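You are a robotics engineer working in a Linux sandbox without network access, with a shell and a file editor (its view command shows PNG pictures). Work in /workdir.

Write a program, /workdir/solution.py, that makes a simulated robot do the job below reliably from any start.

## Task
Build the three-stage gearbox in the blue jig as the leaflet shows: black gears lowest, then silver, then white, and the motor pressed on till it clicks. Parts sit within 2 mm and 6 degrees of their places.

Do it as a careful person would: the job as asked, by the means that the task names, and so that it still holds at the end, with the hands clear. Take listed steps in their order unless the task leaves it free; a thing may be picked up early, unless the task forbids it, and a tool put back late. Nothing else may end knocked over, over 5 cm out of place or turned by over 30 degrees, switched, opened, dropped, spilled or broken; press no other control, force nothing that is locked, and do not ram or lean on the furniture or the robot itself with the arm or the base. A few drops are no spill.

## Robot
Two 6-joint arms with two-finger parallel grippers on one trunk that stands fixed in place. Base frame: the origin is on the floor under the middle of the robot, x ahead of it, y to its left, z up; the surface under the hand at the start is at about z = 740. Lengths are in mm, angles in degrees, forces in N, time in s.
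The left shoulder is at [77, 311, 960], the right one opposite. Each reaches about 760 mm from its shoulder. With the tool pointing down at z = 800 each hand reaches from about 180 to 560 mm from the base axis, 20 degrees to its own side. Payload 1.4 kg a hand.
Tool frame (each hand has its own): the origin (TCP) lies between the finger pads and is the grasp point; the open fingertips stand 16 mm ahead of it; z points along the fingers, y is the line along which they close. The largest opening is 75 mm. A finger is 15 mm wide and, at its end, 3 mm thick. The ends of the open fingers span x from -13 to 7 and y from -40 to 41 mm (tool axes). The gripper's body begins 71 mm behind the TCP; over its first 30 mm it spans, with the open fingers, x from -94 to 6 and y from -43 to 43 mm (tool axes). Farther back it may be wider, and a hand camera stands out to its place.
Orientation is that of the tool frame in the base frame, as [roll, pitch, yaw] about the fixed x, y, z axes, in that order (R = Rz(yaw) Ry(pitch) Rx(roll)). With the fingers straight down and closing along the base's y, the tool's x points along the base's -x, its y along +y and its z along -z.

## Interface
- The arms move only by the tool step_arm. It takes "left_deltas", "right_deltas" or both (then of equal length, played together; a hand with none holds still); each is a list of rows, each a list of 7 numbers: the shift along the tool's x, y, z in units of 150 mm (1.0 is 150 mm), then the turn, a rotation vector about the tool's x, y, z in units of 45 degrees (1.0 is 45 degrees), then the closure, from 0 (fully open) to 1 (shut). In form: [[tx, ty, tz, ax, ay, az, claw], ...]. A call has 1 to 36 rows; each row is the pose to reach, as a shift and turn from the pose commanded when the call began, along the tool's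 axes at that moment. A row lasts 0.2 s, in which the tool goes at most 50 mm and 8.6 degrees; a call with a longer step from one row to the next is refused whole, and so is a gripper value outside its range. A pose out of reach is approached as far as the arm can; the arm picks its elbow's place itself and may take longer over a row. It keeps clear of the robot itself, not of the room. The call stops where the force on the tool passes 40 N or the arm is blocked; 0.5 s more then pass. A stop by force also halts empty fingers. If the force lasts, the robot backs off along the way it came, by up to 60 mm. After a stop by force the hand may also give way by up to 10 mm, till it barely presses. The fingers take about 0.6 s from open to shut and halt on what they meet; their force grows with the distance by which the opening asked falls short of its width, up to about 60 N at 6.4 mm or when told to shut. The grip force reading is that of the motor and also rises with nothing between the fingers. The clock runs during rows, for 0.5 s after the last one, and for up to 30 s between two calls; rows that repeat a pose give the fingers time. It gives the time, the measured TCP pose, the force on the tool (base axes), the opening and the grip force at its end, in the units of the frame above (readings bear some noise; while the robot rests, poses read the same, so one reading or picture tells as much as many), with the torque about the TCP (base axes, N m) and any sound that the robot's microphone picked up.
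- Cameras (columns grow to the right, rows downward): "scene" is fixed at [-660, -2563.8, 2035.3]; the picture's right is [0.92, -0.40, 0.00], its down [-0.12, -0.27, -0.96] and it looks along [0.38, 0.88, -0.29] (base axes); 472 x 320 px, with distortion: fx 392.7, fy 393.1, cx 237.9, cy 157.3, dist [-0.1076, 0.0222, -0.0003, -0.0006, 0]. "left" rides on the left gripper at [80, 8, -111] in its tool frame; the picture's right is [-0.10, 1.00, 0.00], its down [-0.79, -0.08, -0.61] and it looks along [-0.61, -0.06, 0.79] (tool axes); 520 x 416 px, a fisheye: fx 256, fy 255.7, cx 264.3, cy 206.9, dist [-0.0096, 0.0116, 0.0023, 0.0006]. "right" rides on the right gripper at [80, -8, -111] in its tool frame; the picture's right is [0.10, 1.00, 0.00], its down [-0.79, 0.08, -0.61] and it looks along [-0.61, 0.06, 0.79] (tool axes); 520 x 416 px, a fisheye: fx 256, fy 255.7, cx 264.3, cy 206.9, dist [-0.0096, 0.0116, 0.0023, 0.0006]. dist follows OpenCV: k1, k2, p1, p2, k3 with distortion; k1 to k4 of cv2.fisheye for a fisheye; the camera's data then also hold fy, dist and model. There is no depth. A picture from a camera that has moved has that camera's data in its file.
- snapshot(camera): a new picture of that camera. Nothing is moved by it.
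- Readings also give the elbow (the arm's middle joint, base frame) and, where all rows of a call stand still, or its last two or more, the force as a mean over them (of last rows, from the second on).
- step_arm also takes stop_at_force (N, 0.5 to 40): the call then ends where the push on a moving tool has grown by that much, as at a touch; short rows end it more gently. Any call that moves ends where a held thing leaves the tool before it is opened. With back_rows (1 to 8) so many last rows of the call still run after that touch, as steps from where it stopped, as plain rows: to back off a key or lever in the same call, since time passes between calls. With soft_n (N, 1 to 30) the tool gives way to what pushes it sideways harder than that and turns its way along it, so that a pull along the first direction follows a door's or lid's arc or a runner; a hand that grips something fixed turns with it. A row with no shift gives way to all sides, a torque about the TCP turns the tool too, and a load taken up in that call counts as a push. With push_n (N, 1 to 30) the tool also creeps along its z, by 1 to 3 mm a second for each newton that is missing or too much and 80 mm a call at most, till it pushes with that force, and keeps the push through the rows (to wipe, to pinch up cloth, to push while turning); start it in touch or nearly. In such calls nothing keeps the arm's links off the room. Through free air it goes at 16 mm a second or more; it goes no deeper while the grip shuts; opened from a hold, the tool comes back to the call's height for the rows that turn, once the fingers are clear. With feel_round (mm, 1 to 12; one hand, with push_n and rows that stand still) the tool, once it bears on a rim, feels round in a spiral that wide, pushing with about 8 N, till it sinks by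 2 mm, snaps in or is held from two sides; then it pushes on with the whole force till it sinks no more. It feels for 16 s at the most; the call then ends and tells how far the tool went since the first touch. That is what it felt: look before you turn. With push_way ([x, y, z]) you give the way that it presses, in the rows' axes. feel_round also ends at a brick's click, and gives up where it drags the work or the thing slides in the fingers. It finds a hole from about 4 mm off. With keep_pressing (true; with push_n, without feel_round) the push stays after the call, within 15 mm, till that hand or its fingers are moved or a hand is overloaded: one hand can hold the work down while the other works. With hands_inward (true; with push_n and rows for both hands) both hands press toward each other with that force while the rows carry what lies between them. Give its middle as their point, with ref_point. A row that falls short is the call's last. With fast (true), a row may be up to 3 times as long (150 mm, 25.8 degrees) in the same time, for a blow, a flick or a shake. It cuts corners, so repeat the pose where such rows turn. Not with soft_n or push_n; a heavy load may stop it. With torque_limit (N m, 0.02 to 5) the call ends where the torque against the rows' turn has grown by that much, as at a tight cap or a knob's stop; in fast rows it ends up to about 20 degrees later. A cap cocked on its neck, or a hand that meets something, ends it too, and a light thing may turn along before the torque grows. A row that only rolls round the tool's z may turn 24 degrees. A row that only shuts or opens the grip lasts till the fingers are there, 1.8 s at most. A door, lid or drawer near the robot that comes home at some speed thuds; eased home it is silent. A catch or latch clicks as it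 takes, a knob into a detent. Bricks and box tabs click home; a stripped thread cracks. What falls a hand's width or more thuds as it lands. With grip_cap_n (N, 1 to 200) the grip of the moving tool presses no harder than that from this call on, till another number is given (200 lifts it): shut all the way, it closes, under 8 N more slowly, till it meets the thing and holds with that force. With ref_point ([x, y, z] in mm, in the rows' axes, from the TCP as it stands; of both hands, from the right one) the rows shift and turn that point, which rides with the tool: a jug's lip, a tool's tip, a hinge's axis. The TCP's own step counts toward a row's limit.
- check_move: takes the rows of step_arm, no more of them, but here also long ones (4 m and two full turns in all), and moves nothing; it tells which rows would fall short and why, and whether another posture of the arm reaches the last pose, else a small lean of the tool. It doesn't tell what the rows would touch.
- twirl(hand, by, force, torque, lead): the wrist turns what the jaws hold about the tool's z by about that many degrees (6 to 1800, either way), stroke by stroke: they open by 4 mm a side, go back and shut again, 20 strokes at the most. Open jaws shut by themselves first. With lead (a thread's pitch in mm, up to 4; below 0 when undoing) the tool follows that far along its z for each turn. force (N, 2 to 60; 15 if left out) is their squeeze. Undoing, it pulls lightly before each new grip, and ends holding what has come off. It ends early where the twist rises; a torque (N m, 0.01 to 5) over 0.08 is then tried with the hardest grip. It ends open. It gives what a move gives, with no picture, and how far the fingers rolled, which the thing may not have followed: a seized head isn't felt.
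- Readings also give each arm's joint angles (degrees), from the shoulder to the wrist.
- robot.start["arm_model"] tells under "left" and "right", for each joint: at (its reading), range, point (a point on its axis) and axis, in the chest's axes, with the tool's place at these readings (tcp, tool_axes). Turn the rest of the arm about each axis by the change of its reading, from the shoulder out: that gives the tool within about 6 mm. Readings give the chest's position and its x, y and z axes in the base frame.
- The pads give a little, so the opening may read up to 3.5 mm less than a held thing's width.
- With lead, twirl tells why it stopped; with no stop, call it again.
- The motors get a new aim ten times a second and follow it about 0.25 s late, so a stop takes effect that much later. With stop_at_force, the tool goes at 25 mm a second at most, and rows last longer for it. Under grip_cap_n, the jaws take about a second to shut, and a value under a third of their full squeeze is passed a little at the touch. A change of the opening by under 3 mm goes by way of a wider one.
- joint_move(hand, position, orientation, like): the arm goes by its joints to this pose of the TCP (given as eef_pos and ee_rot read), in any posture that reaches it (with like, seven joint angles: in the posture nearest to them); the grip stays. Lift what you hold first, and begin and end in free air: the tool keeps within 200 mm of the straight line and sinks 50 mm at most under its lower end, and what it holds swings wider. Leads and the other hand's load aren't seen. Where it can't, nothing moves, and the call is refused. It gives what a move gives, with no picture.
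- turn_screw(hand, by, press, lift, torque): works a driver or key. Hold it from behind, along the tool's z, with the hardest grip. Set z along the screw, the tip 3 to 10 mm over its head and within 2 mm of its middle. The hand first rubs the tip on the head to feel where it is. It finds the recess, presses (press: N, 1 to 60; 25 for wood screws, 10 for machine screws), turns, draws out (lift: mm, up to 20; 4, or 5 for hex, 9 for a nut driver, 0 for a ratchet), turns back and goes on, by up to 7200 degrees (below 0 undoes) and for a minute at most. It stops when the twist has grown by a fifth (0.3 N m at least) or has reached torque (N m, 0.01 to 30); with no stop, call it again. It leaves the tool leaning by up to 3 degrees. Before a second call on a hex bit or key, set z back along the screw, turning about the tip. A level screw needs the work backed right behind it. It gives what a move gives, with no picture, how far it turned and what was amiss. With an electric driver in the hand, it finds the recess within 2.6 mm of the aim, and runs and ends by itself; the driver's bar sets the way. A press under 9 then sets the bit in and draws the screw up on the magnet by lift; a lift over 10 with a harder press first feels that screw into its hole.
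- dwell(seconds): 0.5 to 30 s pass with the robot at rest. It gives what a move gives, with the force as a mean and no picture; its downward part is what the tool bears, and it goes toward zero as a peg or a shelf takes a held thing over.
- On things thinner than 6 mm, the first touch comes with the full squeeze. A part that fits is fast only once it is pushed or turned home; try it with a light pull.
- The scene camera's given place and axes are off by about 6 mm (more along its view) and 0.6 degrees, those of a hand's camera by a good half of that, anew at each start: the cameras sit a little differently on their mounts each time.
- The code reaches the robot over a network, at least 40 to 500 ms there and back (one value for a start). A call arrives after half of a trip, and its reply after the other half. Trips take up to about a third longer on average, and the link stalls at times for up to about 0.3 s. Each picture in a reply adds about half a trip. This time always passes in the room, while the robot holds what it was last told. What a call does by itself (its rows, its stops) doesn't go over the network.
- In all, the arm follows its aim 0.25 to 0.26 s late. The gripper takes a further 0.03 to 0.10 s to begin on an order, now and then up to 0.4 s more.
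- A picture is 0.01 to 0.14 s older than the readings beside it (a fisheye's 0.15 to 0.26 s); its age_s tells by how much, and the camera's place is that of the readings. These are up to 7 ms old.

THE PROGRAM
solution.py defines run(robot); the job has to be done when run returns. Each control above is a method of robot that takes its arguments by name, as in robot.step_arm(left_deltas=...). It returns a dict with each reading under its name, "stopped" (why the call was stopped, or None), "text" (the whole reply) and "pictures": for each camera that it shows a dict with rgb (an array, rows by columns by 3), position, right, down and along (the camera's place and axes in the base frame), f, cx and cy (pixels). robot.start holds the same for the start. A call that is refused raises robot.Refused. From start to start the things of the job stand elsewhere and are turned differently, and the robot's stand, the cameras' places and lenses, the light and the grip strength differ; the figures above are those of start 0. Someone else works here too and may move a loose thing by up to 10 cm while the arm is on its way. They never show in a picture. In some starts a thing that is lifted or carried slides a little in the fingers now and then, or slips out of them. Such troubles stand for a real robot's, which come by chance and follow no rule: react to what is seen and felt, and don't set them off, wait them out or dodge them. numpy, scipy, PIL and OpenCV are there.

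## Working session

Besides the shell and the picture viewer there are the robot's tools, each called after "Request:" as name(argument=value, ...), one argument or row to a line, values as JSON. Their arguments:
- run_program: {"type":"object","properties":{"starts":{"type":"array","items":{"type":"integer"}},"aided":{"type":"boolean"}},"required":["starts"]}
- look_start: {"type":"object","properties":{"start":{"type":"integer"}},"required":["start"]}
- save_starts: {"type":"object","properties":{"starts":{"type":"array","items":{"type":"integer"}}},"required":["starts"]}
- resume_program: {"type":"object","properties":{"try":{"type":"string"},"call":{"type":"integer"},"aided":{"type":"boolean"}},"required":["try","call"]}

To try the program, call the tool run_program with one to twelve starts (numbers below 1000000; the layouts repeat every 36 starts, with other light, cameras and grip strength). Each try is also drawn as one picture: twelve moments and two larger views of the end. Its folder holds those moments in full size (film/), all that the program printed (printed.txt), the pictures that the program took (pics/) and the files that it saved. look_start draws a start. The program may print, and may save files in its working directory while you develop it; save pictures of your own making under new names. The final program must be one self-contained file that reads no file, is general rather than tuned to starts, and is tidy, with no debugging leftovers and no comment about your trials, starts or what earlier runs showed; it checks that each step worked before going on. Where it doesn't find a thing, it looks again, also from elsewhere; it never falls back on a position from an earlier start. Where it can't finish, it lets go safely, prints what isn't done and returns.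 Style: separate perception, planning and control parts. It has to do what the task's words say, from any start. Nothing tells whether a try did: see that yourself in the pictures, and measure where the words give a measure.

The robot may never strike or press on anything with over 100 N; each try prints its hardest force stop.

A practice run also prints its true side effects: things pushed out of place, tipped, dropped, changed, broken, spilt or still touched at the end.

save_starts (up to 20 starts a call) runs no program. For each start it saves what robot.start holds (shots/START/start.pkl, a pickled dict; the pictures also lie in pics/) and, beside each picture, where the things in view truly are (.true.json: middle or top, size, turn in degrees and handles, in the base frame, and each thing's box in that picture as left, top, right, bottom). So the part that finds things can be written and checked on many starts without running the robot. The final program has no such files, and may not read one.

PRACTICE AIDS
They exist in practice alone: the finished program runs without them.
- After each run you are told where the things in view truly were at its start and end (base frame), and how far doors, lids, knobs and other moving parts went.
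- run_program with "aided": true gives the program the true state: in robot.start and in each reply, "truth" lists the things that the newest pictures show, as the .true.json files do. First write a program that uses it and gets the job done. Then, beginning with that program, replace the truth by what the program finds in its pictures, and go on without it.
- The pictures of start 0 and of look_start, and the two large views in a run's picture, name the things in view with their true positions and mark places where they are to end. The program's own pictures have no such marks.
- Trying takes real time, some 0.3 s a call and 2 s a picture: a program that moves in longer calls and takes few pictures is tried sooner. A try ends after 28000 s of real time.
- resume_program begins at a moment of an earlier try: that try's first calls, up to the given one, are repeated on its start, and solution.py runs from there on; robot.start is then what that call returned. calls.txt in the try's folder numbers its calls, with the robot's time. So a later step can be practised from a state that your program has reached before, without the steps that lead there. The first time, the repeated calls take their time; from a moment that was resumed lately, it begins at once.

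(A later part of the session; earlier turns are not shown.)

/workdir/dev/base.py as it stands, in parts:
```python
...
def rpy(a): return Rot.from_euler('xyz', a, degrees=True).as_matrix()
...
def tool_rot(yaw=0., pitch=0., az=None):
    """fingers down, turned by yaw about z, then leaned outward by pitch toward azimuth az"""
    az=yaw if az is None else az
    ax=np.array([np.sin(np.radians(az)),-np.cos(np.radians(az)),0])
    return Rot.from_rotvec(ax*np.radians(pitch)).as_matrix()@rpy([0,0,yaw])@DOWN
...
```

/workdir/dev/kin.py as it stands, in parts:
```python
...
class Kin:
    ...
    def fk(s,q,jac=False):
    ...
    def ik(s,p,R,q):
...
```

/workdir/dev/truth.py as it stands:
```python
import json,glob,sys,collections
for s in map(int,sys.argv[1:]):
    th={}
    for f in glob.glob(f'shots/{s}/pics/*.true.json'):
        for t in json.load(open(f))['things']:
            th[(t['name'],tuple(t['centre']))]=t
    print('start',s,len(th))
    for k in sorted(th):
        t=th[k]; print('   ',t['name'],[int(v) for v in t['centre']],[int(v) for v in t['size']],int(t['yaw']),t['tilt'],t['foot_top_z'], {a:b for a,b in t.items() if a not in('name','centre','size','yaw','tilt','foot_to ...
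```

```bash
cd /workdir; cat > dev/a2.py <<'E'
import pickle,sys; sys.path.insert(0,'dev')
from base import *; from kin import *
np.set_printoptions(precision=2,suppress=True,linewidth=200)
idx=[0,1,3,4,5,6]
log,st=pickle.load(open('runs/006_start0/log.pkl','rb'))
n='right'
K=Kin(st,n)
for q,tg,r in log:
    qm=np.array(r[n+'_joint angles'])[idx]
    p,R=K.fk(qm); pm=np.array(r[n+'_eef_pos']); Rm=rpy(r[n+'_ee_rot'])
    print('D' if tg is None else ' ',q[n].round(0),'dq',qm-q[n],'fk',pm-p,'F',r[n+'_force'])
E
python3 dev/a2.py
```

```text
  [ -8.  20.  91.  50. 106. -44.] dq [ 0.36 -0.34 -1.96  2.06 -0.63  1.72] fk [-0.06  0.09  0.14] F [-0.7, 0.9, 2.2]
  [-13.  -0. 124.  37.  84.  38.] dq [ 0.3   1.26 -0.83  1.67  0.99 -2.83] fk [ 0.11  0.   -0.16] F [5.6, -0.4, 0.1]
D [-13.  -0. 124.  37.  84.  38.] dq [ 0.3   1.06 -0.53  0.47  0.59 -0.63] fk [-0.13  0.18 -0.09] F [7.7, 0.0, 0.2]
  [  2.  27.  86.  52.  94. -23.] dq [-0.36 -1.41  1.29 -0.76 -0.85  0.67] fk [-0.26  0.09 -0.2 ] F [-8.8, -0.9, -1.2]
  [  5.  26.  81.  66.  90. -43.] dq [-0.22 -0.67  1.17 -0.69  0.57  0.75] fk [ 0.29 -0.42  0.23] F [-6.7, -0.5, -3.2]
D [  5.  26.  81.  66.  90. -43.] dq [-0.22 -0.67  1.07 -0.59  0.57  0.75] fk [ 0.06 -0.22 -0.01] F [-5.8, -1.1, -3.2]
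  [ 18.  14.  97.  64.  94. -30.] dq [-0.41  1.75 -0.86  0.35 -1.24 -2.09] fk [ 0.53 -0.12  0.15] F [6.8, 2.5, 2.6]
  [-46.   9. 107.  49.  79.  39.] dq [ 0.16 -0.75  0.87  1.04  0.82 -1.65] fk [-0.08 -0.24 -0.2 ] F [-5.3, 6.5, -2.5]
D [-46.   9. 107.  49.  79.  39.] dq [ 0.16 -0.75  0.77  0.84  0.62 -0.75] fk [-0.22 -0.11 -0.15] F [-3.4, 5.9, -2.1]
  [-16.  23.  79.  75.  89. -47.] dq [-0.47 -0.77  0.75 -0.67 -0.97  2.25] fk [0.13 0.28 0.55] F [-8.4, 2.9, -3.7]
  [-32.   9.  93.  65.  96. -33.] dq [ 0.37  0.44 -0.19  0.67 -0.64 -0.54] fk [ 0.   -0.04  0.21] F [6.1, -3.2, 3.2]
D [-32.   9.  93.  65.  96. -33.] dq [ 0.37  0.44 -0.19  0.67 -0.64 -0.54] fk [-0.1  -0.04  0.21] F [6.5, -3.2, 2.8]
  [-31. -14. 121.  53. 100.  54.] dq [-0.26  0.69 -0.92  1.14 -0.92 -2.9 ] fk [ 0.01 -0.1   0.12] F [2.6, -3.2, 2.8]
  [-3. 13. 86. 74. 92. -6.] dq [-0.24 -1.22  1.16 -1.32  0.67  2.13] fk [-0.02 -0.04 -0.28] F [-7.2, -0.5, -3.8]
D [-3. 13. 86. 74. 92. -6.] dq [-0.14 -1.02  0.86 -0.42  0.67  0.63] fk [-0.24  0.23 -0.02] F [-7.5, 0.2, -5.0]
  [-11.  28.  83.  45.  86.   9.] dq [ 0.46 -1.41  1.81  2.42  1.12 -1.85] fk [-0.11 -0.42 -0.09] F [-9.0, 1.7, -3.0]
  [-27.  23.  94.  52.  86. -36.] dq [ 0.22  1.68 -1.19 -0.39 -0.37  1.49] fk [ 0.21 -0.07  0.28] F [7.7, -3.5, 1.3]
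D [-27.  23.  94.  52.  86. -36.] dq [ 0.22  1.68 -1.19 -0.39 -0.37  0.89] fk [ 0.15 -0.01  0.26] F [6.8, -3.9, -0.7]
  [-34.  37.  56.  80.  87.  20.] dq [ 0.54 -1.47  1.38 -1.48 -0.36 -1.73] fk [-0.38 -0.37 -0.31] F [-8.6, 6.5, -4.0]
  [-17.  30.  72.  51.  84. -52.] dq [-0.27  1.69 -1.08  1.36  1.08  2.58] fk [ 0.21  0.08 -0.11] F [11.0, -4.0, 3.2]
D [-17.  30.  72.  51.  84. -52.] dq [-0.27  1.49 -0.68  0.66  0.58  0.78] fk [0.13 0.09 0.46] F [11.5, -4.1, 2.2]
  [ 7. 28. 82. 60. 91.  7.] dq [ 0.06  0.74  0.18 -1.69 -0.42 -0.74] fk [-0.04 -0.26  0.13] F [6.5, 0.4, 2.0]
  [ 8. 29. 83. 60. 92.  7.] dq [-0.34  0.24 -0.02 -1.49 -0.72 -0.64] fk [-0.12  0.43 -0.26] F [3.1, -0.4, 0.9]
  [ 8. 29. 83. 61. 92.  8.] dq [-0.24 -0.16 -0.52 -0.99 -0.72 -0.64] fk [ 0.16 -0.32  0.32] F [0.9, 0.1, 0.8]
  [ 9. 30. 84. 61. 93.  8.] dq [-0.04 -0.66 -0.82 -0.89 -0.62 -0.54] fk [ 0.39 -0.16  0.07] F [1.1, -0.5, 2.7]
  [ 9. 30. 84. 62. 93.  9.] dq [-0.14 -0.96 -0.82 -0.89 -0.72 -0.44] fk [ 0.21 -0.01  0.3 ] F [-0.5, -1.2, 3.2]
  [10. 31. 85. 62. 94.  9.] dq [-0.14 -1.06 -0.82 -0.69 -0.72 -0.44] fk [ 0.05  0.2  -0.41] F [-1.1, -0.9, 2.3]
  [10. 31. 85. 63. 94. 10.] dq [-0.34 -0.66 -1.22 -0.49 -0.72 -0.64] fk [ 0.16 -0.2   0.41] F [-1.1, -1.0, 1.5]
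  [11. 32. 86. 63. 95. 10.] dq [-0.24 -1.06 -0.42 -0.79 -0.82 -0.84] fk [-0.15 -0.68 -0.05] F [-0.2, 0.0, 2.4]
  [11. 32. 86. 64. 95. 11.] dq [-0.24 -1.06 -0.62 -0.89 -0.72 -0.74] fk [ 0.34 -0.44  0.04] F [0.3, -1.4, 3.3]
  [11. 32. 86. 63. 95. 10.] dq [ 0.06 -0.56 -0.02 -0.29 -0.12 -0.14] fk [ 0.59 -0.22  0.22] F [-3.7, -0.9, 0.8]
  [10. 31. 85. 63. 94. 10.] dq [ 0.46 -0.06  0.48  0.11  0.28  0.36] fk [ 0.53 -0.46  0.4 ] F [-3.4, 0.3, -0.6]
  [10. 31. 85. 62. 94.  9.] dq [0.46 0.34 0.98 0.51 0.78 0.76] fk [-0.02  0.02 -0.02] F [-3.2, 0.6, -2.1]
  [ 9. 30. 84. 62. 93.  9.] dq [0.36 0.84 1.18 0.51 0.88 0.66] fk [0.18 0.07 0.24] F [-3.4, 0.3, -2.7]
  [ 9. 30. 84. 61. 93.  8.] dq [0.56 1.34 1.28 0.61 0.78 0.66] fk [ 0.07 -0.37  0.53] F [-0.7, 1.0, -3.9]
  [ 8. 29. 83. 61. 92.  8.] dq [0.56 1.64 0.88 0.91 0.88 1.06] fk [ 0.27 -0.22 -0.15] F [0.7, 1.3, -4.0]
  [ 8. 29. 83. 60. 92.  7.] dq [0.56 1.84 0.58 1.01 0.78 0.76] fk [-0.03 -0.15 -0.25] F [-0.8, 1.3, -3.8]
  [ 7. 28. 82. 60. 91.  7.] dq [0.36 1.34 0.98 0.81 0.68 0.66] fk [-0.02  0.11  0.05] F [1.3, -0.2, -2.6]
  [ 7. 28. 82. 59. 91.  6.] dq [0.36 1.64 0.68 0.91 0.48 0.56] fk [ 0.05 -0.22 -0.08] F [2.6, 0.4, -2.8]
  [ 6. 27. 81. 59. 90.  6.] dq [0.66 1.74 0.88 0.91 0.78 0.86] fk [-0.12 -0.15  0.5 ] F [-0.5, 1.6, -4.6]
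  [ 6. 27. 81. 58. 90.  5.] dq [0.56 1.34 1.38 0.71 0.88 0.76] fk [ 0.01 -0.34  0.29] F [-0.2, 0.6, -4.9]
  [ 5. 26. 80. 58. 89.  5.] dq [0.46 1.54 0.88 1.01 0.88 0.76] fk [-0.2  -0.01 -0.13] F [-0.4, 1.1, -3.5]
  [ 5. 26. 80. 57. 89.  4.] dq [0.46 1.54 0.88 1.11 0.68 0.86] fk [0.1  0.   0.08] F [0.0, 1.5, -3.4]
  [ 4. 25. 79. 57. 88.  4.] dq [0.46 1.24 1.08 0.91 0.68 0.86] fk [-0.14 -0.19  0.45] F [-0.3, 2.0, -4.5]
  [ 4. 25. 79. 56. 88.  3.] dq [0.56 1.34 1.18 0.91 0.98 0.96] fk [ 0.25 -0.08  0.24] F [-0.8, 0.5, -4.0]
  [ 3. 24. 78. 56. 87.  3.] dq [0.36 0.94 1.48 0.81 0.78 0.66] fk [-0.18  0.16 -0.29] F [0.4, 1.5, -3.5]
  [ 4. 25. 79. 56. 88.  3.] dq [-0.04  0.44  0.98  0.31  0.18  0.06] fk [0.   0.52 0.2 ] F [0.5, 0.1, -1.4]
  [ 4. 25. 79. 57. 88.  4.] dq [-0.34 -0.06  0.48 -0.19 -0.32 -0.44] fk [-0.07 -0.14  0.1 ] F [1.5, -0.2, 0.3]
  [ 5. 26. 80. 57. 89.  4.] dq [-0.24 -0.46 -0.02 -0.59 -0.62 -0.74] fk [ 0.31 -0.06  0.68] F [-0.7, -0.6, 0.7]
  [ 5. 26. 80. 58. 89.  5.] dq [-0.24 -0.96 -0.62 -0.39 -0.52 -0.64] fk [-0.57 -0.01 -0.26] F [-2.0, -1.3, 1.9]
  [ 6. 27. 81. 58. 90.  5.] dq [-0.34 -1.46 -0.52 -0.69 -0.72 -0.74] fk [-0.23  0.17 -0.28] F [0.4, -0.9, 3.0]
  [ 6. 27. 81. 59. 90.  6.] dq [-0.24 -1.66 -0.32 -0.89 -0.62 -0.84] fk [-0.14  0.24  0.15] F [-0.6, -0.9, 1.5]
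  [ 7. 28. 82. 59. 91.  6.] dq [-0.54 -1.46 -0.62 -0.79 -0.92 -1.14] fk [-0.38 -0.47  0.14] F [-0.2, -0.6, 2.5]
  [ 7. 28. 82. 60. 91.  7.] dq [-0.34 -1.26 -0.72 -0.69 -0.62 -0.74] fk [-0.2   0.18  0.14] F [0.3, -0.3, 3.2]
```

```bash
cd /workdir; cat > dev/cam.py <<'E'
import numpy as np, cv2
class Cam:
    def __init__(s,pic):
        s.rgb=pic.get('rgb'); s.f=pic['f']; s.fy=pic.get('fy',pic['f']); s.cx=pic['cx']; s.cy=pic['cy']; s.k=np.array(pic['dist'])[:4]
        R=np.array([pic['right'],pic['down'],pic['along']],float).T; u,_,v=np.linalg.svd(R); s.R=u@v; s.p=np.array(pic['position'],float)
    def projc(s,X):
        r=np.hypot(X[...,0],X[...,1])+1e-9; t=np.arctan2(r,X[...,2]); t2=t*t
        d=t*(1+t2*(s.k[0]+t2*(s.k[1]+t2*(s.k[2]+t2*s.k[3]))))/r
        return np.stack([s.cx+s.f*d*X[...,0],s.cy+s.fy*d*X[...,1]],-1)
    def proj(s,X): return s.projc((np.asarray(X,float)-s.p)@s.R)
    def rayc(s,uv):
        uv=np.asarray(uv,float); x=(uv[...,0]-s.cx)/s.f; y=(uv[...,1]-s.cy)/s.fy; d=np.hypot(x,y)+1e-9; t=d.copy()
        for _ in range(8):
            t2=t*t; t=d/(1+t2*(s.k[0]+t2*(s.k[1]+t2*(s.k[2]+t2*s.k[3]))))
        return np.stack([x/d*np.sin(t),y/d*np.sin(t),np.cos(t)],-1)
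    def onz(s,uv,z):
        r=s.rayc(uv)@s.R.T; return s.p+r*((z-s.p[2])/r[...,2])[...,None]
E
cat > dev/a3.py <<'E'
import pickle,sys,json,glob; sys.path.insert(0,'dev')
from cam import *
from scipy.optimize import least_squares
from scipy.spatial.transform import Rotation as Rot
np.set_printoptions(precision=1,suppress=True,linewidth=200)
allp=[];tiles=[]
for s in range(24):
    d=pickle.load(open(f'shots/{s}/start.pkl','rb'))
    th={}
    for f in glob.glob(f'shots/{s}/pics/*.true.json'):
        for t in json.load(open(f))['things']: th[(t['name'],tuple(t['centre']))]=t
    out=[]
    for n in('right','left'):
        c=Cam(d['pictures'][n]); T=json.load(open(f'shots/{s}/pics/000_{n}.true.json'))['things']
        T=[t for t in T if 'box' in t and 'planet gear' in t['name']]
        if len(T)<4: continue
        X=np.array([t['centre'] for t in T]); uv=np.array([[(t['box'][0]+t['box'][2])/2,(t['box'][1]+t['box'][3])/2] for t in T])
        R0=c.R.copy()
        def f(w):
            c.R=Rot.from_rotvec(w,degrees=True).as_matrix()@R0; return (c.proj(X)-uv).ravel()
        r=least_squares(f,np.zeros(3)); out.append((n,r.x,round(float(np.abs(r.fun).max()),1)))
    far=[(k[0][:8],int(min(np.hypot(k[1][0]-60,k[1][1]-300),np.hypot(k[1][0]-60,k[1][1]+300)))) for k in th]
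    print(s,out,sorted(far,key=lambda a:-a[1])[:3],len(th),{t['tilt'] for t in th.values()},min(t['foot_top_z'][0] for t in th.values()))
    allp+=list(th)
import collections
for nme in sorted({k[0] for k in allp}):
    P=np.array([k[1] for k in allp if k[0]==nme]); D=np.minimum(np.hypot(P[:,0]-60,P[:,1]-300),np.hypot(P[:,0]-60,P[:,1]+300))
    print(nme,P.min(0),P.max(0),'reach',D.min().round(),D.max().round())
E
python3 dev/a3.py
```

```text
0 [('right', array([ 1.8,  0.1, -2.1]), 1.9), ('left', array([-1.2,  1.4, -0.5]), 0.7)] [('silver p', 640), ('gear cov', 623), ('black pl', 594)] 16 {0} 740.0
1 [('right', array([-0.3,  1.8,  1.3]), 0.9), ('left', array([-1.7, -1. , -0.4]), 1.5)] [('black pl', 620), ('gear cov', 591), ('black ri', 523)] 16 {0} 740.0
2 [('right', array([-2.1,  0.2,  2.2]), 1.8), ('left', array([-0. , -0.3,  0.2]), 2.1)] [('black pl', 645), ('silver p', 622), ('black pl', 601)] 16 {0} 740.0
3 [('right', array([ 4. , -0.6, -0.5]), 0.6), ('left', array([1.4, 0.7, 0.6]), 0.6)] [('black pl', 629), ('silver p', 624), ('white pl', 611)] 16 {0} 740.0
4 [('right', array([-0.5,  1.6,  2.1]), 1.6), ('left', array([ 3.7,  2. , -5.2]), 2.0)] [('ball bea', 631), ('white pl', 571), ('output s', 544)] 16 {0} 740.0
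5 [('right', array([-0.4,  2.6,  1.7]), 1.3), ('left', array([ 3.2,  0.6, -2.3]), 0.7)] [('white pl', 713), ('geared m', 618), ('gear cov', 601)] 16 {0} 740.0
6 [('right', array([-0.2, -3.2,  1.1]), 1.6), ('left', array([-0.4, -0.9, -2.1]), 0.7)] [('silver p', 629), ('silver p', 599), ('white pl', 578)] 16 {0} 740.0
7 [('right', array([ 1.3, -0.7,  0.2]), 0.6), ('left', array([ 0. , -3.9,  4.7]), 1.2)] [('white pl', 663), ('output s', 635), ('silver r', 623)] 16 {0} 740.0
8 [('right', array([ 0.1, -1.1, -0.6]), 2.3), ('left', array([ 5.1,  0.1, -0.3]), 1.5)] [('black ri', 652), ('white pl', 607), ('silver p', 555)] 16 {0} 740.0
9 [('right', array([-0.4,  1.5,  0.3]), 0.9), ('left', array([-5. , -1.1, -0.5]), 1.2)] [('white pl', 594), ('black pl', 577), ('planet c', 573)] 16 {0} 740.0
10 [('right', array([ 0.1, -0.5,  1.6]), 1.0), ('left', array([3.2, 1.3, 0.4]), 1.2)] [('black pl', 551), ('white pl', 539), ('silver p', 433)] 16 {0, 31} 729.0
11 [('right', array([0.9, 1. , 0.3]), 0.8), ('left', array([ 1.6, -0.8,  0.1]), 0.5)] [('planet c', 574), ('ball bea', 569), ('black pl', 561)] 16 {0} 740.0
12 [('right', array([ 0. , -2.1,  1.5]), 1.1), ('left', array([-2.4, -0.4,  2.8]), 2.0)] [('white pl', 515), ('white pl', 489), ('silver p', 481)] 16 {0} 740.0
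13 [('right', array([ 1.1, -0.8, -0.1]), 1.3), ('left', array([1.7, 0.9, 0.5]), 0.8)] [('white pl', 596), ('silver p', 570), ('planet c', 540)] 16 {0} 740.0
14 [('right', array([ 0.7,  0.7, -2.3]), 1.7), ('left', array([ 0.7,  0.4, -1.5]), 1.4)] [('silver p', 687), ('black pl', 600), ('silver p', 573)] 16 {0} 740.0
15 [('right', array([ 0.8, -0.5,  1.5]), 0.8), ('left', array([ 0.2, -0.9, -0.9]), 0.6)] [('black ri', 590), ('black pl', 587), ('gear cov', 506)] 16 {0} 740.0
16 [('right', array([ 1. , -0.4, -0.9]), 2.2), ('left', array([ 2.3,  1.3, -1.8]), 2.4)] [('black ri', 575), ('gear cov', 542), ('black pl', 474)] 16 {0, 15} 734.0
17 [('right', array([-2.5, -0.2,  0.9]), 1.8), ('left', array([ 0.8, -2.1,  0.2]), 2.2)] [('black pl', 630), ('output s', 609), ('white pl', 604)] 16 {0, 62} 720.0
18 [('right', array([0.4, 1.8, 0.8]), 1.8), ('left', array([-1.8,  1.5, -3.7]), 0.8)] [('output s', 687), ('black pl', 682), ('silver r', 624)] 16 {0} 740.0
19 [('right', array([0.2, 1.2, 1.7]), 3.2), ('left', array([-1.5, -0.1,  4.6]), 3.2)] [('silver p', 622), ('ball bea', 568), ('gear cov', 489)] 16 {0} 740.0
20 [('right', array([-0.7,  1.4, -2.7]), 2.4), ('left', array([2.4, 2.9, 2. ]), 1.4)] [('black pl', 594), ('black pl', 588), ('gear cov', 523)] 16 {0, 2} 739.0
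21 [('right', array([ 0.5, -0.1, -0. ]), 0.9), ('left', array([ 0.4, -1.7,  3.1]), 0.9)] [('black pl', 572), ('planet c', 547), ('silver r', 545)] 16 {0} 740.0
22 [('right', array([ 2.2,  1.7, -3.3]), 3.2), ('left', array([-1.1, -1.3, -1. ]), 0.6)] [('planet c', 592), ('white pl', 561), ('white pl', 553)] 16 {0, 31} 728.0
23 [('right', array([ 1.4, -0.7, -0.4]), 1.2), ('left', array([ 4.1, -0.1, -3.8]), 2.3)] [('planet c', 610), ('output s', 599), ('silver p', 561)] 16 {0} 740.0
ball bearing [ 245. -546.  744.] [691. -85. 744.] reach 233.0 632.0
black planet gear [ 195. -591.  745.] [732. 250. 751.] reach 264.0 682.0
black ring gear [ 254. -496.  752.] [691. 108. 752.] reach 217.0 653.0
gear cover [ 233. -137.  759.] [681. 450. 765.] reach 223.0 623.0
geared motor [669. 193. 778.] [669. 193. 778.] reach 618.0 618.0
output spindle [ 208. -279.  770.] [733. 361. 776.] reach 262.0 688.0
planet carrier [ 267. -149.  752.] [654. 458. 758.] reach 227.0 610.0
silver planet gear [ 254. -672.  745.] [689. 164. 751.] reach 194.0 688.0
silver ring gear [ 236. -609.  750.] [650. -86. 750.] reach 220.0 625.0
white planet gear [ 226. -649.  745.] [768. 140. 749.] reach 202.0 714.0
white ring gear [ 271. -432.  750.] [ 488. -336.  750.] reach 214.0 448.0
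```

```bash
cd /workdir; python3 dev/truth.py 5 10 16 17 20 22 | awk '/^start/ || $0 !~ / 0 \[74/ || /motor|white ring/'; python3 - <<'E'
import cv2,numpy as np
ims=[]
for s in (10,16,17,20,22,5):
    im=cv2.imread(f'shots/{s}/pics/000_left.png')[40:340,0:520]
    ims.append(cv2.resize(im,None,fx=1.3,fy=1.3,interpolation=cv2.INTER_CUBIC))
cv2.imwrite('view/a.png',np.vstack([np.hstack(ims[:3]),np.hstack(ims[3:6])]))
E
```

```text
start 5 16
    geared motor [669, 193, 778] [81, 58, 76] 67 0 [740.0, 816.0] 
    white ring gear [488, -432, 750] [81, 58, 21] 4 0 [740.0, 761.0] 
start 10 16
    planet carrier [315, 240, 753] [43, 43, 24] -155 31 [729.0, 778.0] 
start 16 16
    gear cover [581, 450, 763] [81, 58, 39] -46 15 [734.0, 791.0] 
start 17 16
    gear cover [605, 273, 762] [81, 58, 39] 108 62 [720.0, 805.0] 
start 20 16
    planet carrier [360, 15, 752] [43, 43, 24] -91 2 [739.0, 765.0] 
start 22 16
    planet carrier [365, 325, 753] [43, 43, 24] -67 31 [728.0, 778.0] 
```

View /workdir/view/a.png

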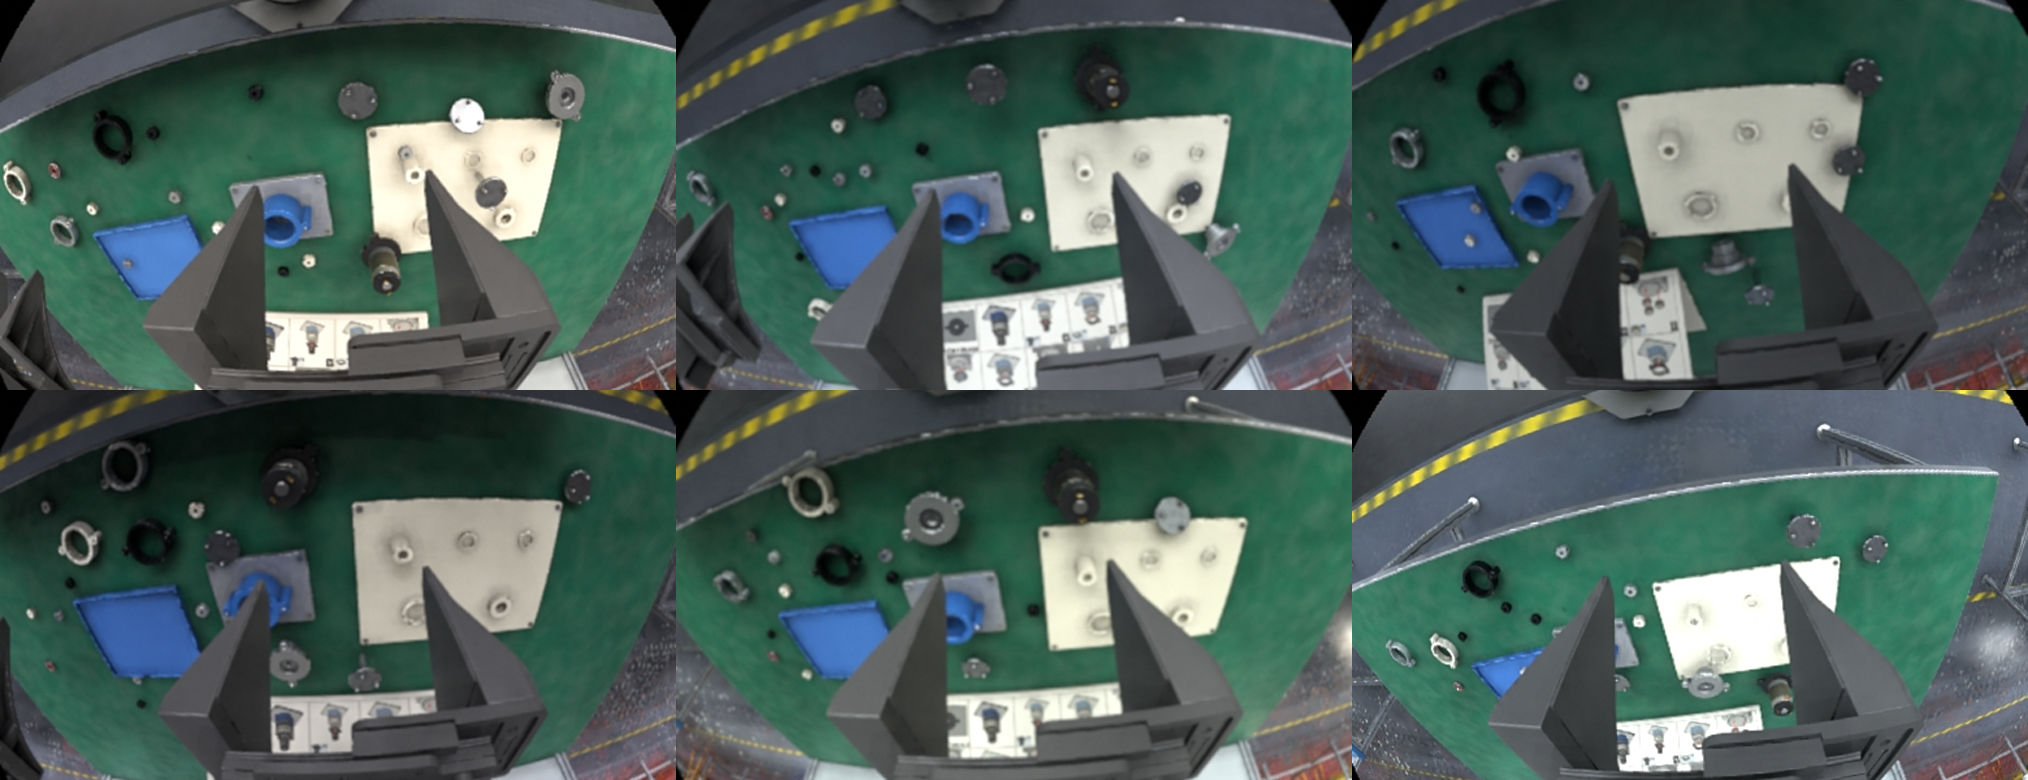

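```bash
cd /workdir
cat > dev/arm.py <<'E'
IDX=[0,1,3,4,5,6]
np.set_printoptions(precision=2,suppress=True,linewidth=200)
class Arm:
    def __init__(s,robot,n):
        s.r=robot; s.n=n; s.K=Kin(robot.start,n); s.q=s.K.at.copy(); s.claw=0.; s.last=robot.start; s.side=1 if n=='left' else -1
    def rows(s,qs,claw=None):
        p0,R0=s.K.fk(s.q); out=[]
        for q in qs:
            p,R=s.K.fk(q); out.append([*map(float,R0.T@(p-p0)/150),*map(float,Rot.from_matrix(R0.T@R).as_rotvec(degrees=True)/45),float(s.claw)])
        return out
    def play(s,qs,**kw):
        for i in range(0,len(qs),36):
            s.last=s.r.step_arm(**{s.n+'_deltas':s.rows(qs[i:i+36])},**kw); s.q=np.array(qs[i:i+36][-1])
        return s.last
    def line(s,q0,q1,step=40,turn=7):
        for n in range(1,80):
            qs=[q0+(q1-q0)*k/n for k in range(n+1)]; F=[s.K.fk(q) for q in qs]
            if all(np.linalg.norm(a[0]-b[0])<step and np.degrees(Rot.from_matrix(a[1].T@b[1]).magnitude())<turn for a,b in zip(F,F[1:])): return qs[1:]
    def qm(s):
        q=np.array(s.last[s.n+'_joint angles'])[IDX]; p,R,J=s.K.fk(q,True)
        e=np.r_[np.array(s.last[s.n+'_eef_pos'])-p,Rot.from_matrix(rpy(s.last[s.n+'_ee_rot'])@R.T).as_rotvec(degrees=True)]
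        W=np.diag([1/.08]*3+[1/.05]*3); A=np.vstack([W@J,np.eye(6)/.03])
        return q+np.linalg.lstsq(A,np.r_[W@e,np.zeros(6)],rcond=None)[0]
    def pm(s): return np.array(s.last[s.n+'_eef_pos'])
    def az(s,p): return np.degrees(np.arctan2(p[1]-s.side*300,p[0]-60))
def slim(r): return {k:v for k,v in r.items() if k not in('pictures','truth','text')}
E
cat > dev/e3.py <<'E'
def run(robot):
    rng=np.random.default_rng(0); log=[]
    A=Arm(robot,'right'); B=Arm(robot,'left')
    def both(fn,tag):
        qa,qb=fn(A),fn(B); m=max(len(qa),len(qb)); qa+=[qa[-1]]*(m-len(qa)); qb+=[qb[-1]]*(m-len(qb))
        r=robot.step_arm(right_deltas=A.rows(qa),left_deltas=B.rows(qb)); A.q=qa[-1].copy(); B.q=qb[-1].copy(); A.last=B.last=r
        log.append((tag,A.q.copy(),A.qm(),B.q.copy(),B.qm(),slim(r)))
    q0={}
    for a in (A,B):
        p=np.array([480,a.side*200,900.]); q0[a.n],e=a.K.ik(p,tool_rot(a.az(p),15),a.q)
    both(lambda a:a.line(a.q,q0[a.n]),'go')
    D=np.array([.4,1.5,1.0,.75,.7,.7])
    mode=int(abs(robot.start['left_eef_pos'][1]))
    print(mode)
    if mode==457:
        for d in [.1]*60+[-.1]*70:
            both(lambda a:[a.q+d],'fine')
    else:
      for rep in range(5):
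        for name,amps,hold in (('a',np.linspace(2,.5,8),1),('b',np.linspace(2.5,.8,14),1),('c',np.linspace(1.8,.6,7),2),('d',np.linspace(1.6,.7,10),2)):
            off=rng.uniform(-4,4,6)
            both(lambda a:a.line(a.q,q0[a.n]+off),'off')
            qq=rng.uniform(-1,1,6)
            both(lambda a:a.line(a.q,q0[a.n]+qq)+[q0[a.n]+qq+D*am*(-1)**i*np.array([1,1,1,1,1,1]) for i,am in enumerate(amps) for _ in range(hold)]+[q0[a.n]+qq],name)
    pickle.dump(log,open('log.pkl','wb'))
E
cat dev/base.py dev/kin.py dev/arm.py dev/e3.py > solution.py
```

```text
(no output)
```

Request:
run_program(
  starts=[0,1],
)

```text
start 0: the program ran to its end; ended at 105 s after 131 calls; force stops 0; side effects: none; picture: runs/007_start0/film.png
truly, at the start (base frame, mm): gear cover middle [681.0, 350.0, 759.0], turned 10.0 degrees; ball bearing middle [493.0, -419.0, 744.0], turned 112.0 degrees; output spindle middle [394.0, 206.0, 776.0], turned 76.0 degrees; black planet gear middle [488.0, 138.0, 751.0], turned 33.0 degrees; black planet gear middle [643.0, -184.0, 745.0], turned -140.0 degrees; black planet gear middle [518.0, -230.0, 749.0], turned -10.0 degrees; black ring gear middle [332.0, -68.0, 752.0], turned 169.0 degrees; planet carrier middle [469.0, 322.0, 758.0], turned 57.0 degrees; silver planet gear middle [627.0, -2.0, 745.0], turned 75.0 degrees; silver planet gear middle [314.0, -152.0, 745.0], turned -64.0 degrees; silver planet gear middle [394.0, -184.0, 745.0], turned 106.0 degrees; silver ring gear middle [349.0, -376.0, 750.0], turned -75.0 degrees; planet carrier middle [569.0, 277.0, 758.0], turned -47.0 degrees; white planet gear middle [460.0, 93.0, 745.0], turned -136.0 degrees; white planet gear middle [519.0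, -353.0, 745.0], turned -23.0 degrees; white planet gear middle [342.0, -220.0, 745.0], turned 42.0 degrees
truly, at the end (base frame, mm): gear cover middle [681.0, 350.0, 759.0], turned 10.0 degrees; ball bearing middle [493.0, -419.0, 744.0], turned 112.0 degrees; output spindle middle [394.0, 206.0, 776.0], turned 76.0 degrees; black planet gear middle [488.0, 138.0, 751.0], turned 33.0 degrees; black planet gear middle [643.0, -184.0, 745.0], turned -140.0 degrees; black planet gear middle [518.0, -230.0, 749.0], turned -10.0 degrees; black ring gear middle [332.0, -68.0, 752.0], turned 169.0 degrees; planet carrier middle [469.0, 322.0, 758.0], turned 57.0 degrees; silver planet gear middle [627.0, -2.0, 745.0], turned 75.0 degrees; silver planet gear middle [314.0, -152.0, 745.0], turned -64.0 degrees; silver planet gear middle [394.0, -184.0, 745.0], turned 106.0 degrees; silver ring gear middle [349.0, -376.0, 750.0], turned -75.0 degrees; planet carrier middle [569.0, 277.0, 758.0], turned -47.0 degrees; white planet gear middle [460.0, 93.0, 745.0], turned -136.0 degrees; white planet gear middle [519.0, -353.0, 745.0], turned -23.0 degrees; white planet gear middle [342.0, -220.0, 745.0], turned 42.0 degrees
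457

start 1: the program crashed; ended at 4 s after 3 calls; force stops 0; side effects: none; picture: runs/007_start1/film.png
truly, at the start (base frame, mm): gear cover middle [627.0, 133.0, 759.0], turned -158.0 degrees; ball bearing middle [523.0, -516.0, 744.0], turned 47.0 degrees; output spindle middle [366.0, -279.0, 770.0], turned -82.0 degrees; black planet gear middle [616.0, -576.0, 745.0], turned 17.0 degrees; black planet gear middle [323.0, -488.0, 745.0], turned -7.0 degrees; black planet gear middle [326.0, -106.0, 745.0], turned -70.0 degrees; black ring gear middle [525.0, -60.0, 752.0], turned -37.0 degrees; planet carrier middle [445.0, 52.0, 758.0], turned 68.0 degrees; silver planet gear middle [367.0, -377.0, 745.0], turned -117.0 degrees; silver planet gear middle [284.0, -633.0, 745.0], turned -141.0 degrees; silver planet gear middle [381.0, -598.0, 745.0], turned 176.0 degrees; silver ring gear middle [277.0, -337.0, 750.0], turned -33.0 degrees; planet carrier middle [343.0, 55.0, 758.0], turned -60.0 degrees; white planet gear middle [305.0, -212.0, 745.0], turned 161.0 degrees; white planet gear middle [268.0, -108.0, 745.0], turned -157.0 degrees; white planet gear middle [452.0, -502.0, 745.0], turned -58.0 degrees
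truly, at the end (base frame, mm): gear cover middle [627.0, 133.0, 759.0], turned -158.0 degrees; ball bearing middle [523.0, -516.0, 744.0], turned 47.0 degrees; output spindle middle [366.0, -279.0, 770.0], turned -82.0 degrees; black planet gear middle [616.0, -576.0, 745.0], turned 17.0 degrees; black planet gear middle [323.0, -488.0, 745.0], turned -7.0 degrees; black planet gear middle [326.0, -106.0, 745.0], turned -70.0 degrees; black ring gear middle [525.0, -60.0, 752.0], turned -37.0 degrees; planet carrier middle [445.0, 52.0, 758.0], turned 68.0 degrees; silver planet gear middle [367.0, -377.0, 745.0], turned -117.0 degrees; silver planet gear middle [284.0, -633.0, 745.0], turned -141.0 degrees; silver planet gear middle [381.0, -598.0, 745.0], turned 176.0 degrees; silver ring gear middle [277.0, -337.0, 750.0], turned -33.0 degrees; planet carrier middle [343.0, 55.0, 758.0], turned -60.0 degrees; white planet gear middle [305.0, -212.0, 745.0], turned 161.0 degrees; white planet gear middle [268.0, -108.0, 745.0], turned -157.0 degrees; white planet gear middle [452.0, -502.0, 745.0], turned -58.0 degrees
13
Traceback (most recent call last):
  File "solution.py", line 111, in run
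    both(lambda a:a.line(a.q,q0[a.n]+qq)+[q0[a.n]+qq+D*am*(-1)**i*np.array([1,1,1,1,1,1]) for i,am in enumerate(amps) for _ in range(hold)]+[q0[a.n]+qq],name)
    ~~~~^^^^^^^^^^^^^^^^^^^^^^^^^^^^^^^^^^^^^^^^^^^^^^^^^^^^^^^^^^^^^^^^^^^^^^^^^^^^^^^^^^^^^^^^^^^^^^^^^^^^^^^^^^^^^^^^^^^^^^^^^^^^^^^^^^^^^^^^^^^^^^^^^^^^^^
  File "solution.py", line 93, in both
    r=robot.step_arm(right_deltas=A.rows(qa),left_deltas=B.rows(qb)); A.q=qa[-1].copy(); B.q=qb[-1].copy(); A.last=B.last=r
Refused: row 4 steps farther than a row can; nothing moved
```

```bash
cd /workdir; python3 -c "import matplotlib; print(matplotlib.__version__)"; cat > dev/plot.py <<'E'
import numpy as np, cv2
def plot(series,W=520,H=330,title=''):
    im=np.full((H,W,3),255,np.uint8)
    xs=np.concatenate([np.asarray(s[0],float) for s in series]); ys=np.concatenate([np.asarray(s[1],float) for s in series])
    x0,x1,y0,y1=xs.min(),xs.max()+1e-9,ys.min(),ys.max()+1e-9
    cols=[(200,0,0),(0,0,220),(0,150,0),(0,150,200),(150,0,150),(90,90,90)]
    for i,s in enumerate(series):
        P=np.c_[45+(np.asarray(s[0])-x0)/(x1-x0)*(W-55),H-25-(np.asarray(s[1])-y0)/(y1-y0)*(H-45)].astype(int)
        if len(s)<3: cv2.polylines(im,[P],False,cols[i%6],1,cv2.LINE_AA)
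        for p in P: cv2.circle(im,tuple(map(int,p)),2,cols[i%6],-1)
    for t,p in((f'{y0:.2f}',(0,H-25)),(f'{y1:.2f}',(0,25)),(f'{x0:.2f}',(45,H-8)),(f'{x1:.2f}',(W-55,H-8)),(title,(W//2-60,14))): cv2.putText(im,t,p,0,.42,(0,0,0))
    return im
def grid(ims,n):
    ims=list(ims); ims+=[np.zeros_like(ims[0])]*(-len(ims)%n)
    return np.vstack([np.hstack(ims[i:i+n]) for i in range(0,len(ims),n)])
E
python3 - <<'E'
import sys; sys.path.insert(0,'dev')
from plot import *; import pickle
log=pickle.load(open('runs/007_start0/log.pkl','rb'))
A=np.array([l[1:5] for l in log])
cv2.imwrite('view/a.png',grid([plot([(A[:,0,j]-A[0,0,j],A[:,1,j]-A[0,0,j]),(A[:,2,j]-A[0,2,j],A[:,3,j]-A[0,2,j])],title=f'J{j+1}') for j in range(6)],3))
E
sed -i 's/np.array(\[1,1,1,1,1,1\])/np.array([1,1,-1,-.9,1,1])/; s/if mode==457/if 0/' dev/e3.py; cat dev/base.py dev/kin.py dev/arm.py dev/e3.py > solution.py
```

```text
Traceback (most recent call last):
  File "<string>", line 1, in <module>
    import matplotlib; print(matplotlib.__version__)
    ^^^^^^^^^^^^^^^^^
ModuleNotFoundError: No module named 'matplotlib'
```

View /workdir/view/a.png

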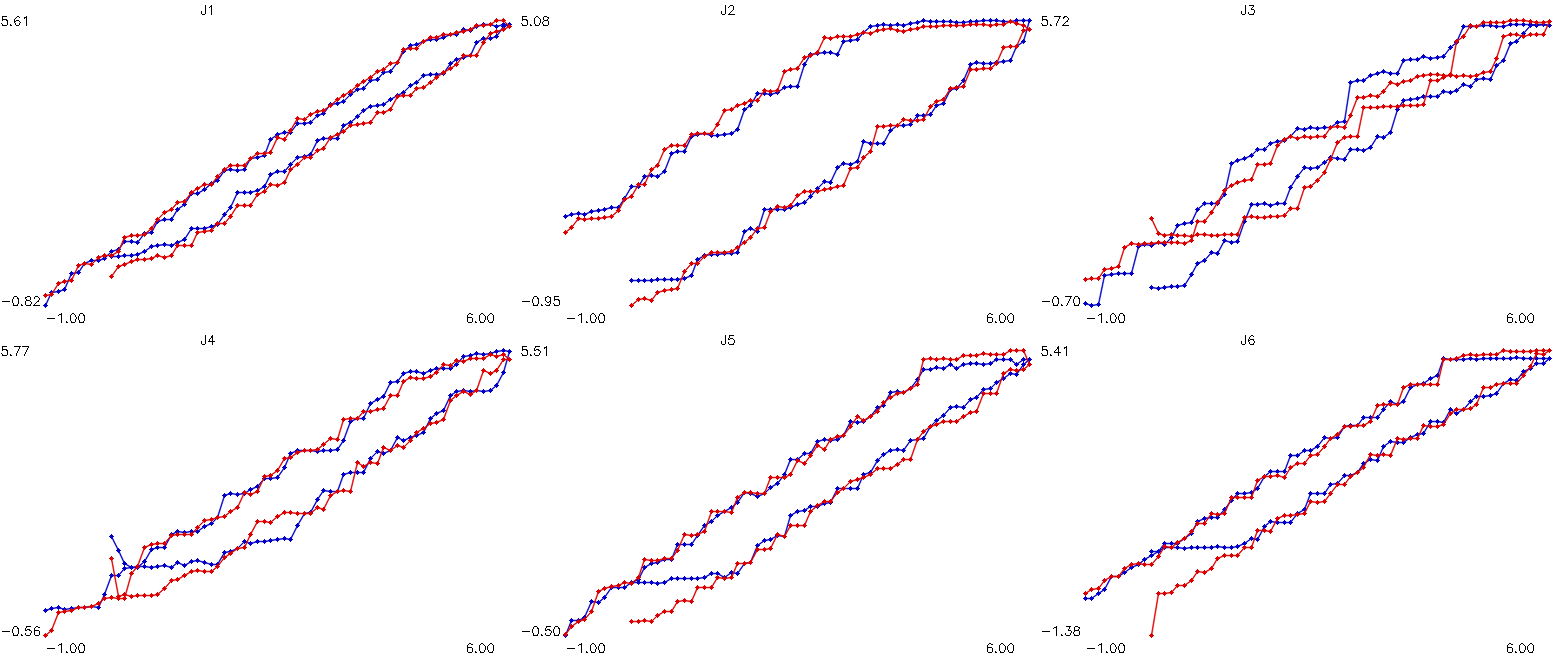

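Request:
run_program(
  starts=[1],
)

```text
start 1: the program ran to its end; ended at 102 s after 41 calls; force stops 0; side effects: none; picture: runs/008_start1/film.png
truly, at the start (base frame, mm): gear cover middle [627.0, 133.0, 759.0], turned -158.0 degrees; ball bearing middle [523.0, -516.0, 744.0], turned 47.0 degrees; output spindle middle [366.0, -279.0, 770.0], turned -82.0 degrees; black planet gear middle [616.0, -576.0, 745.0], turned 17.0 degrees; black planet gear middle [323.0, -488.0, 745.0], turned -7.0 degrees; black planet gear middle [326.0, -106.0, 745.0], turned -70.0 degrees; black ring gear middle [525.0, -60.0, 752.0], turned -37.0 degrees; planet carrier middle [445.0, 52.0, 758.0], turned 68.0 degrees; silver planet gear middle [367.0, -377.0, 745.0], turned -117.0 degrees; silver planet gear middle [284.0, -633.0, 745.0], turned -141.0 degrees; silver planet gear middle [381.0, -598.0, 745.0], turned 176.0 degrees; silver ring gear middle [277.0, -337.0, 750.0], turned -33.0 degrees; planet carrier middle [343.0, 55.0, 758.0], turned -60.0 degrees; white planet gear middle [305.0, -212.0, 745.0], turned 161.0 degrees; white planet gear middle [268.0, -108.0, 745.0], turned -157.0 degrees; white planet gear middle [452.0, -502.0, 745.0], turned -58.0 degrees
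truly, at the end (base frame, mm): gear cover middle [627.0, 133.0, 759.0], turned -158.0 degrees; ball bearing middle [523.0, -516.0, 744.0], turned 47.0 degrees; output spindle middle [366.0, -279.0, 770.0], turned -82.0 degrees; black planet gear middle [616.0, -576.0, 745.0], turned 17.0 degrees; black planet gear middle [323.0, -488.0, 745.0], turned -7.0 degrees; black planet gear middle [326.0, -106.0, 745.0], turned -70.0 degrees; black ring gear middle [525.0, -60.0, 752.0], turned -37.0 degrees; planet carrier middle [445.0, 52.0, 758.0], turned 68.0 degrees; silver planet gear middle [367.0, -377.0, 745.0], turned -117.0 degrees; silver planet gear middle [284.0, -633.0, 745.0], turned -141.0 degrees; silver planet gear middle [381.0, -598.0, 745.0], turned 176.0 degrees; silver ring gear middle [277.0, -337.0, 750.0], turned -33.0 degrees; planet carrier middle [343.0, 55.0, 758.0], turned -60.0 degrees; white planet gear middle [305.0, -212.0, 745.0], turned 161.0 degrees; white planet gear middle [268.0, -108.0, 745.0], turned -157.0 degrees; white planet gear middle [452.0, -502.0, 745.0], turned -58.0 degrees
13
```

```bash
cd /workdir; python3 - <<'E'
import sys; sys.path.insert(0,'dev')
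import pickle, numpy as np
np.set_printoptions(precision=2,suppress=True,linewidth=200)
log=pickle.load(open('runs/008_start1/log.pkl','rb'))
for t in ['off']+list('abcd'):
    A=np.array([l[1:5] for l in log if l[0]==t])
    for e in (A[:,1]-A[:,0],A[:,3]-A[:,2]): print(t,'mean',e.mean(0),'sd',e.std(0))
E
```

```text
off mean [-0.    0.24 -0.24  0.16 -0.1  -0.01] sd [0.4  1.26 1.05 1.07 0.92 0.98]
off mean [-0.02  0.27 -0.34  0.19 -0.06 -0.03] sd [0.37 1.05 0.91 0.96 0.87 0.93]
a mean [0.15 0.37 0.13 0.06 0.23 0.18] sd [0.09 0.65 0.41 0.39 0.35 0.23]
a mean [ 0.02  0.67  0.26 -0.3   0.19  0.08] sd [0.16 0.33 0.45 0.48 0.26 0.31]
b mean [ 0.15  0.51  0.36 -0.39  0.15  0.03] sd [0.04 0.14 0.25 0.23 0.24 0.15]
b mean [ 0.16  0.51  0.22 -0.01  0.13  0.14] sd [0.11 0.18 0.22 0.21 0.15 0.21]
c mean [ 0.11  0.31 -0.03  0.04  0.05  0.1 ] sd [0.05 0.19 0.31 0.2  0.13 0.11]
c mean [ 0.11  0.13  0.24 -0.    0.06  0.1 ] sd [0.04 0.18 0.32 0.18 0.1  0.11]
d mean [-0.03  0.3   0.06  0.02  0.01 -0.01] sd [0.07 0.23 0.39 0.18 0.07 0.09]
d mean [ 0.05  0.35 -0.09  0.09  0.04 -0.01] sd [0.05 0.17 0.44 0.35 0.05 0.05]
```

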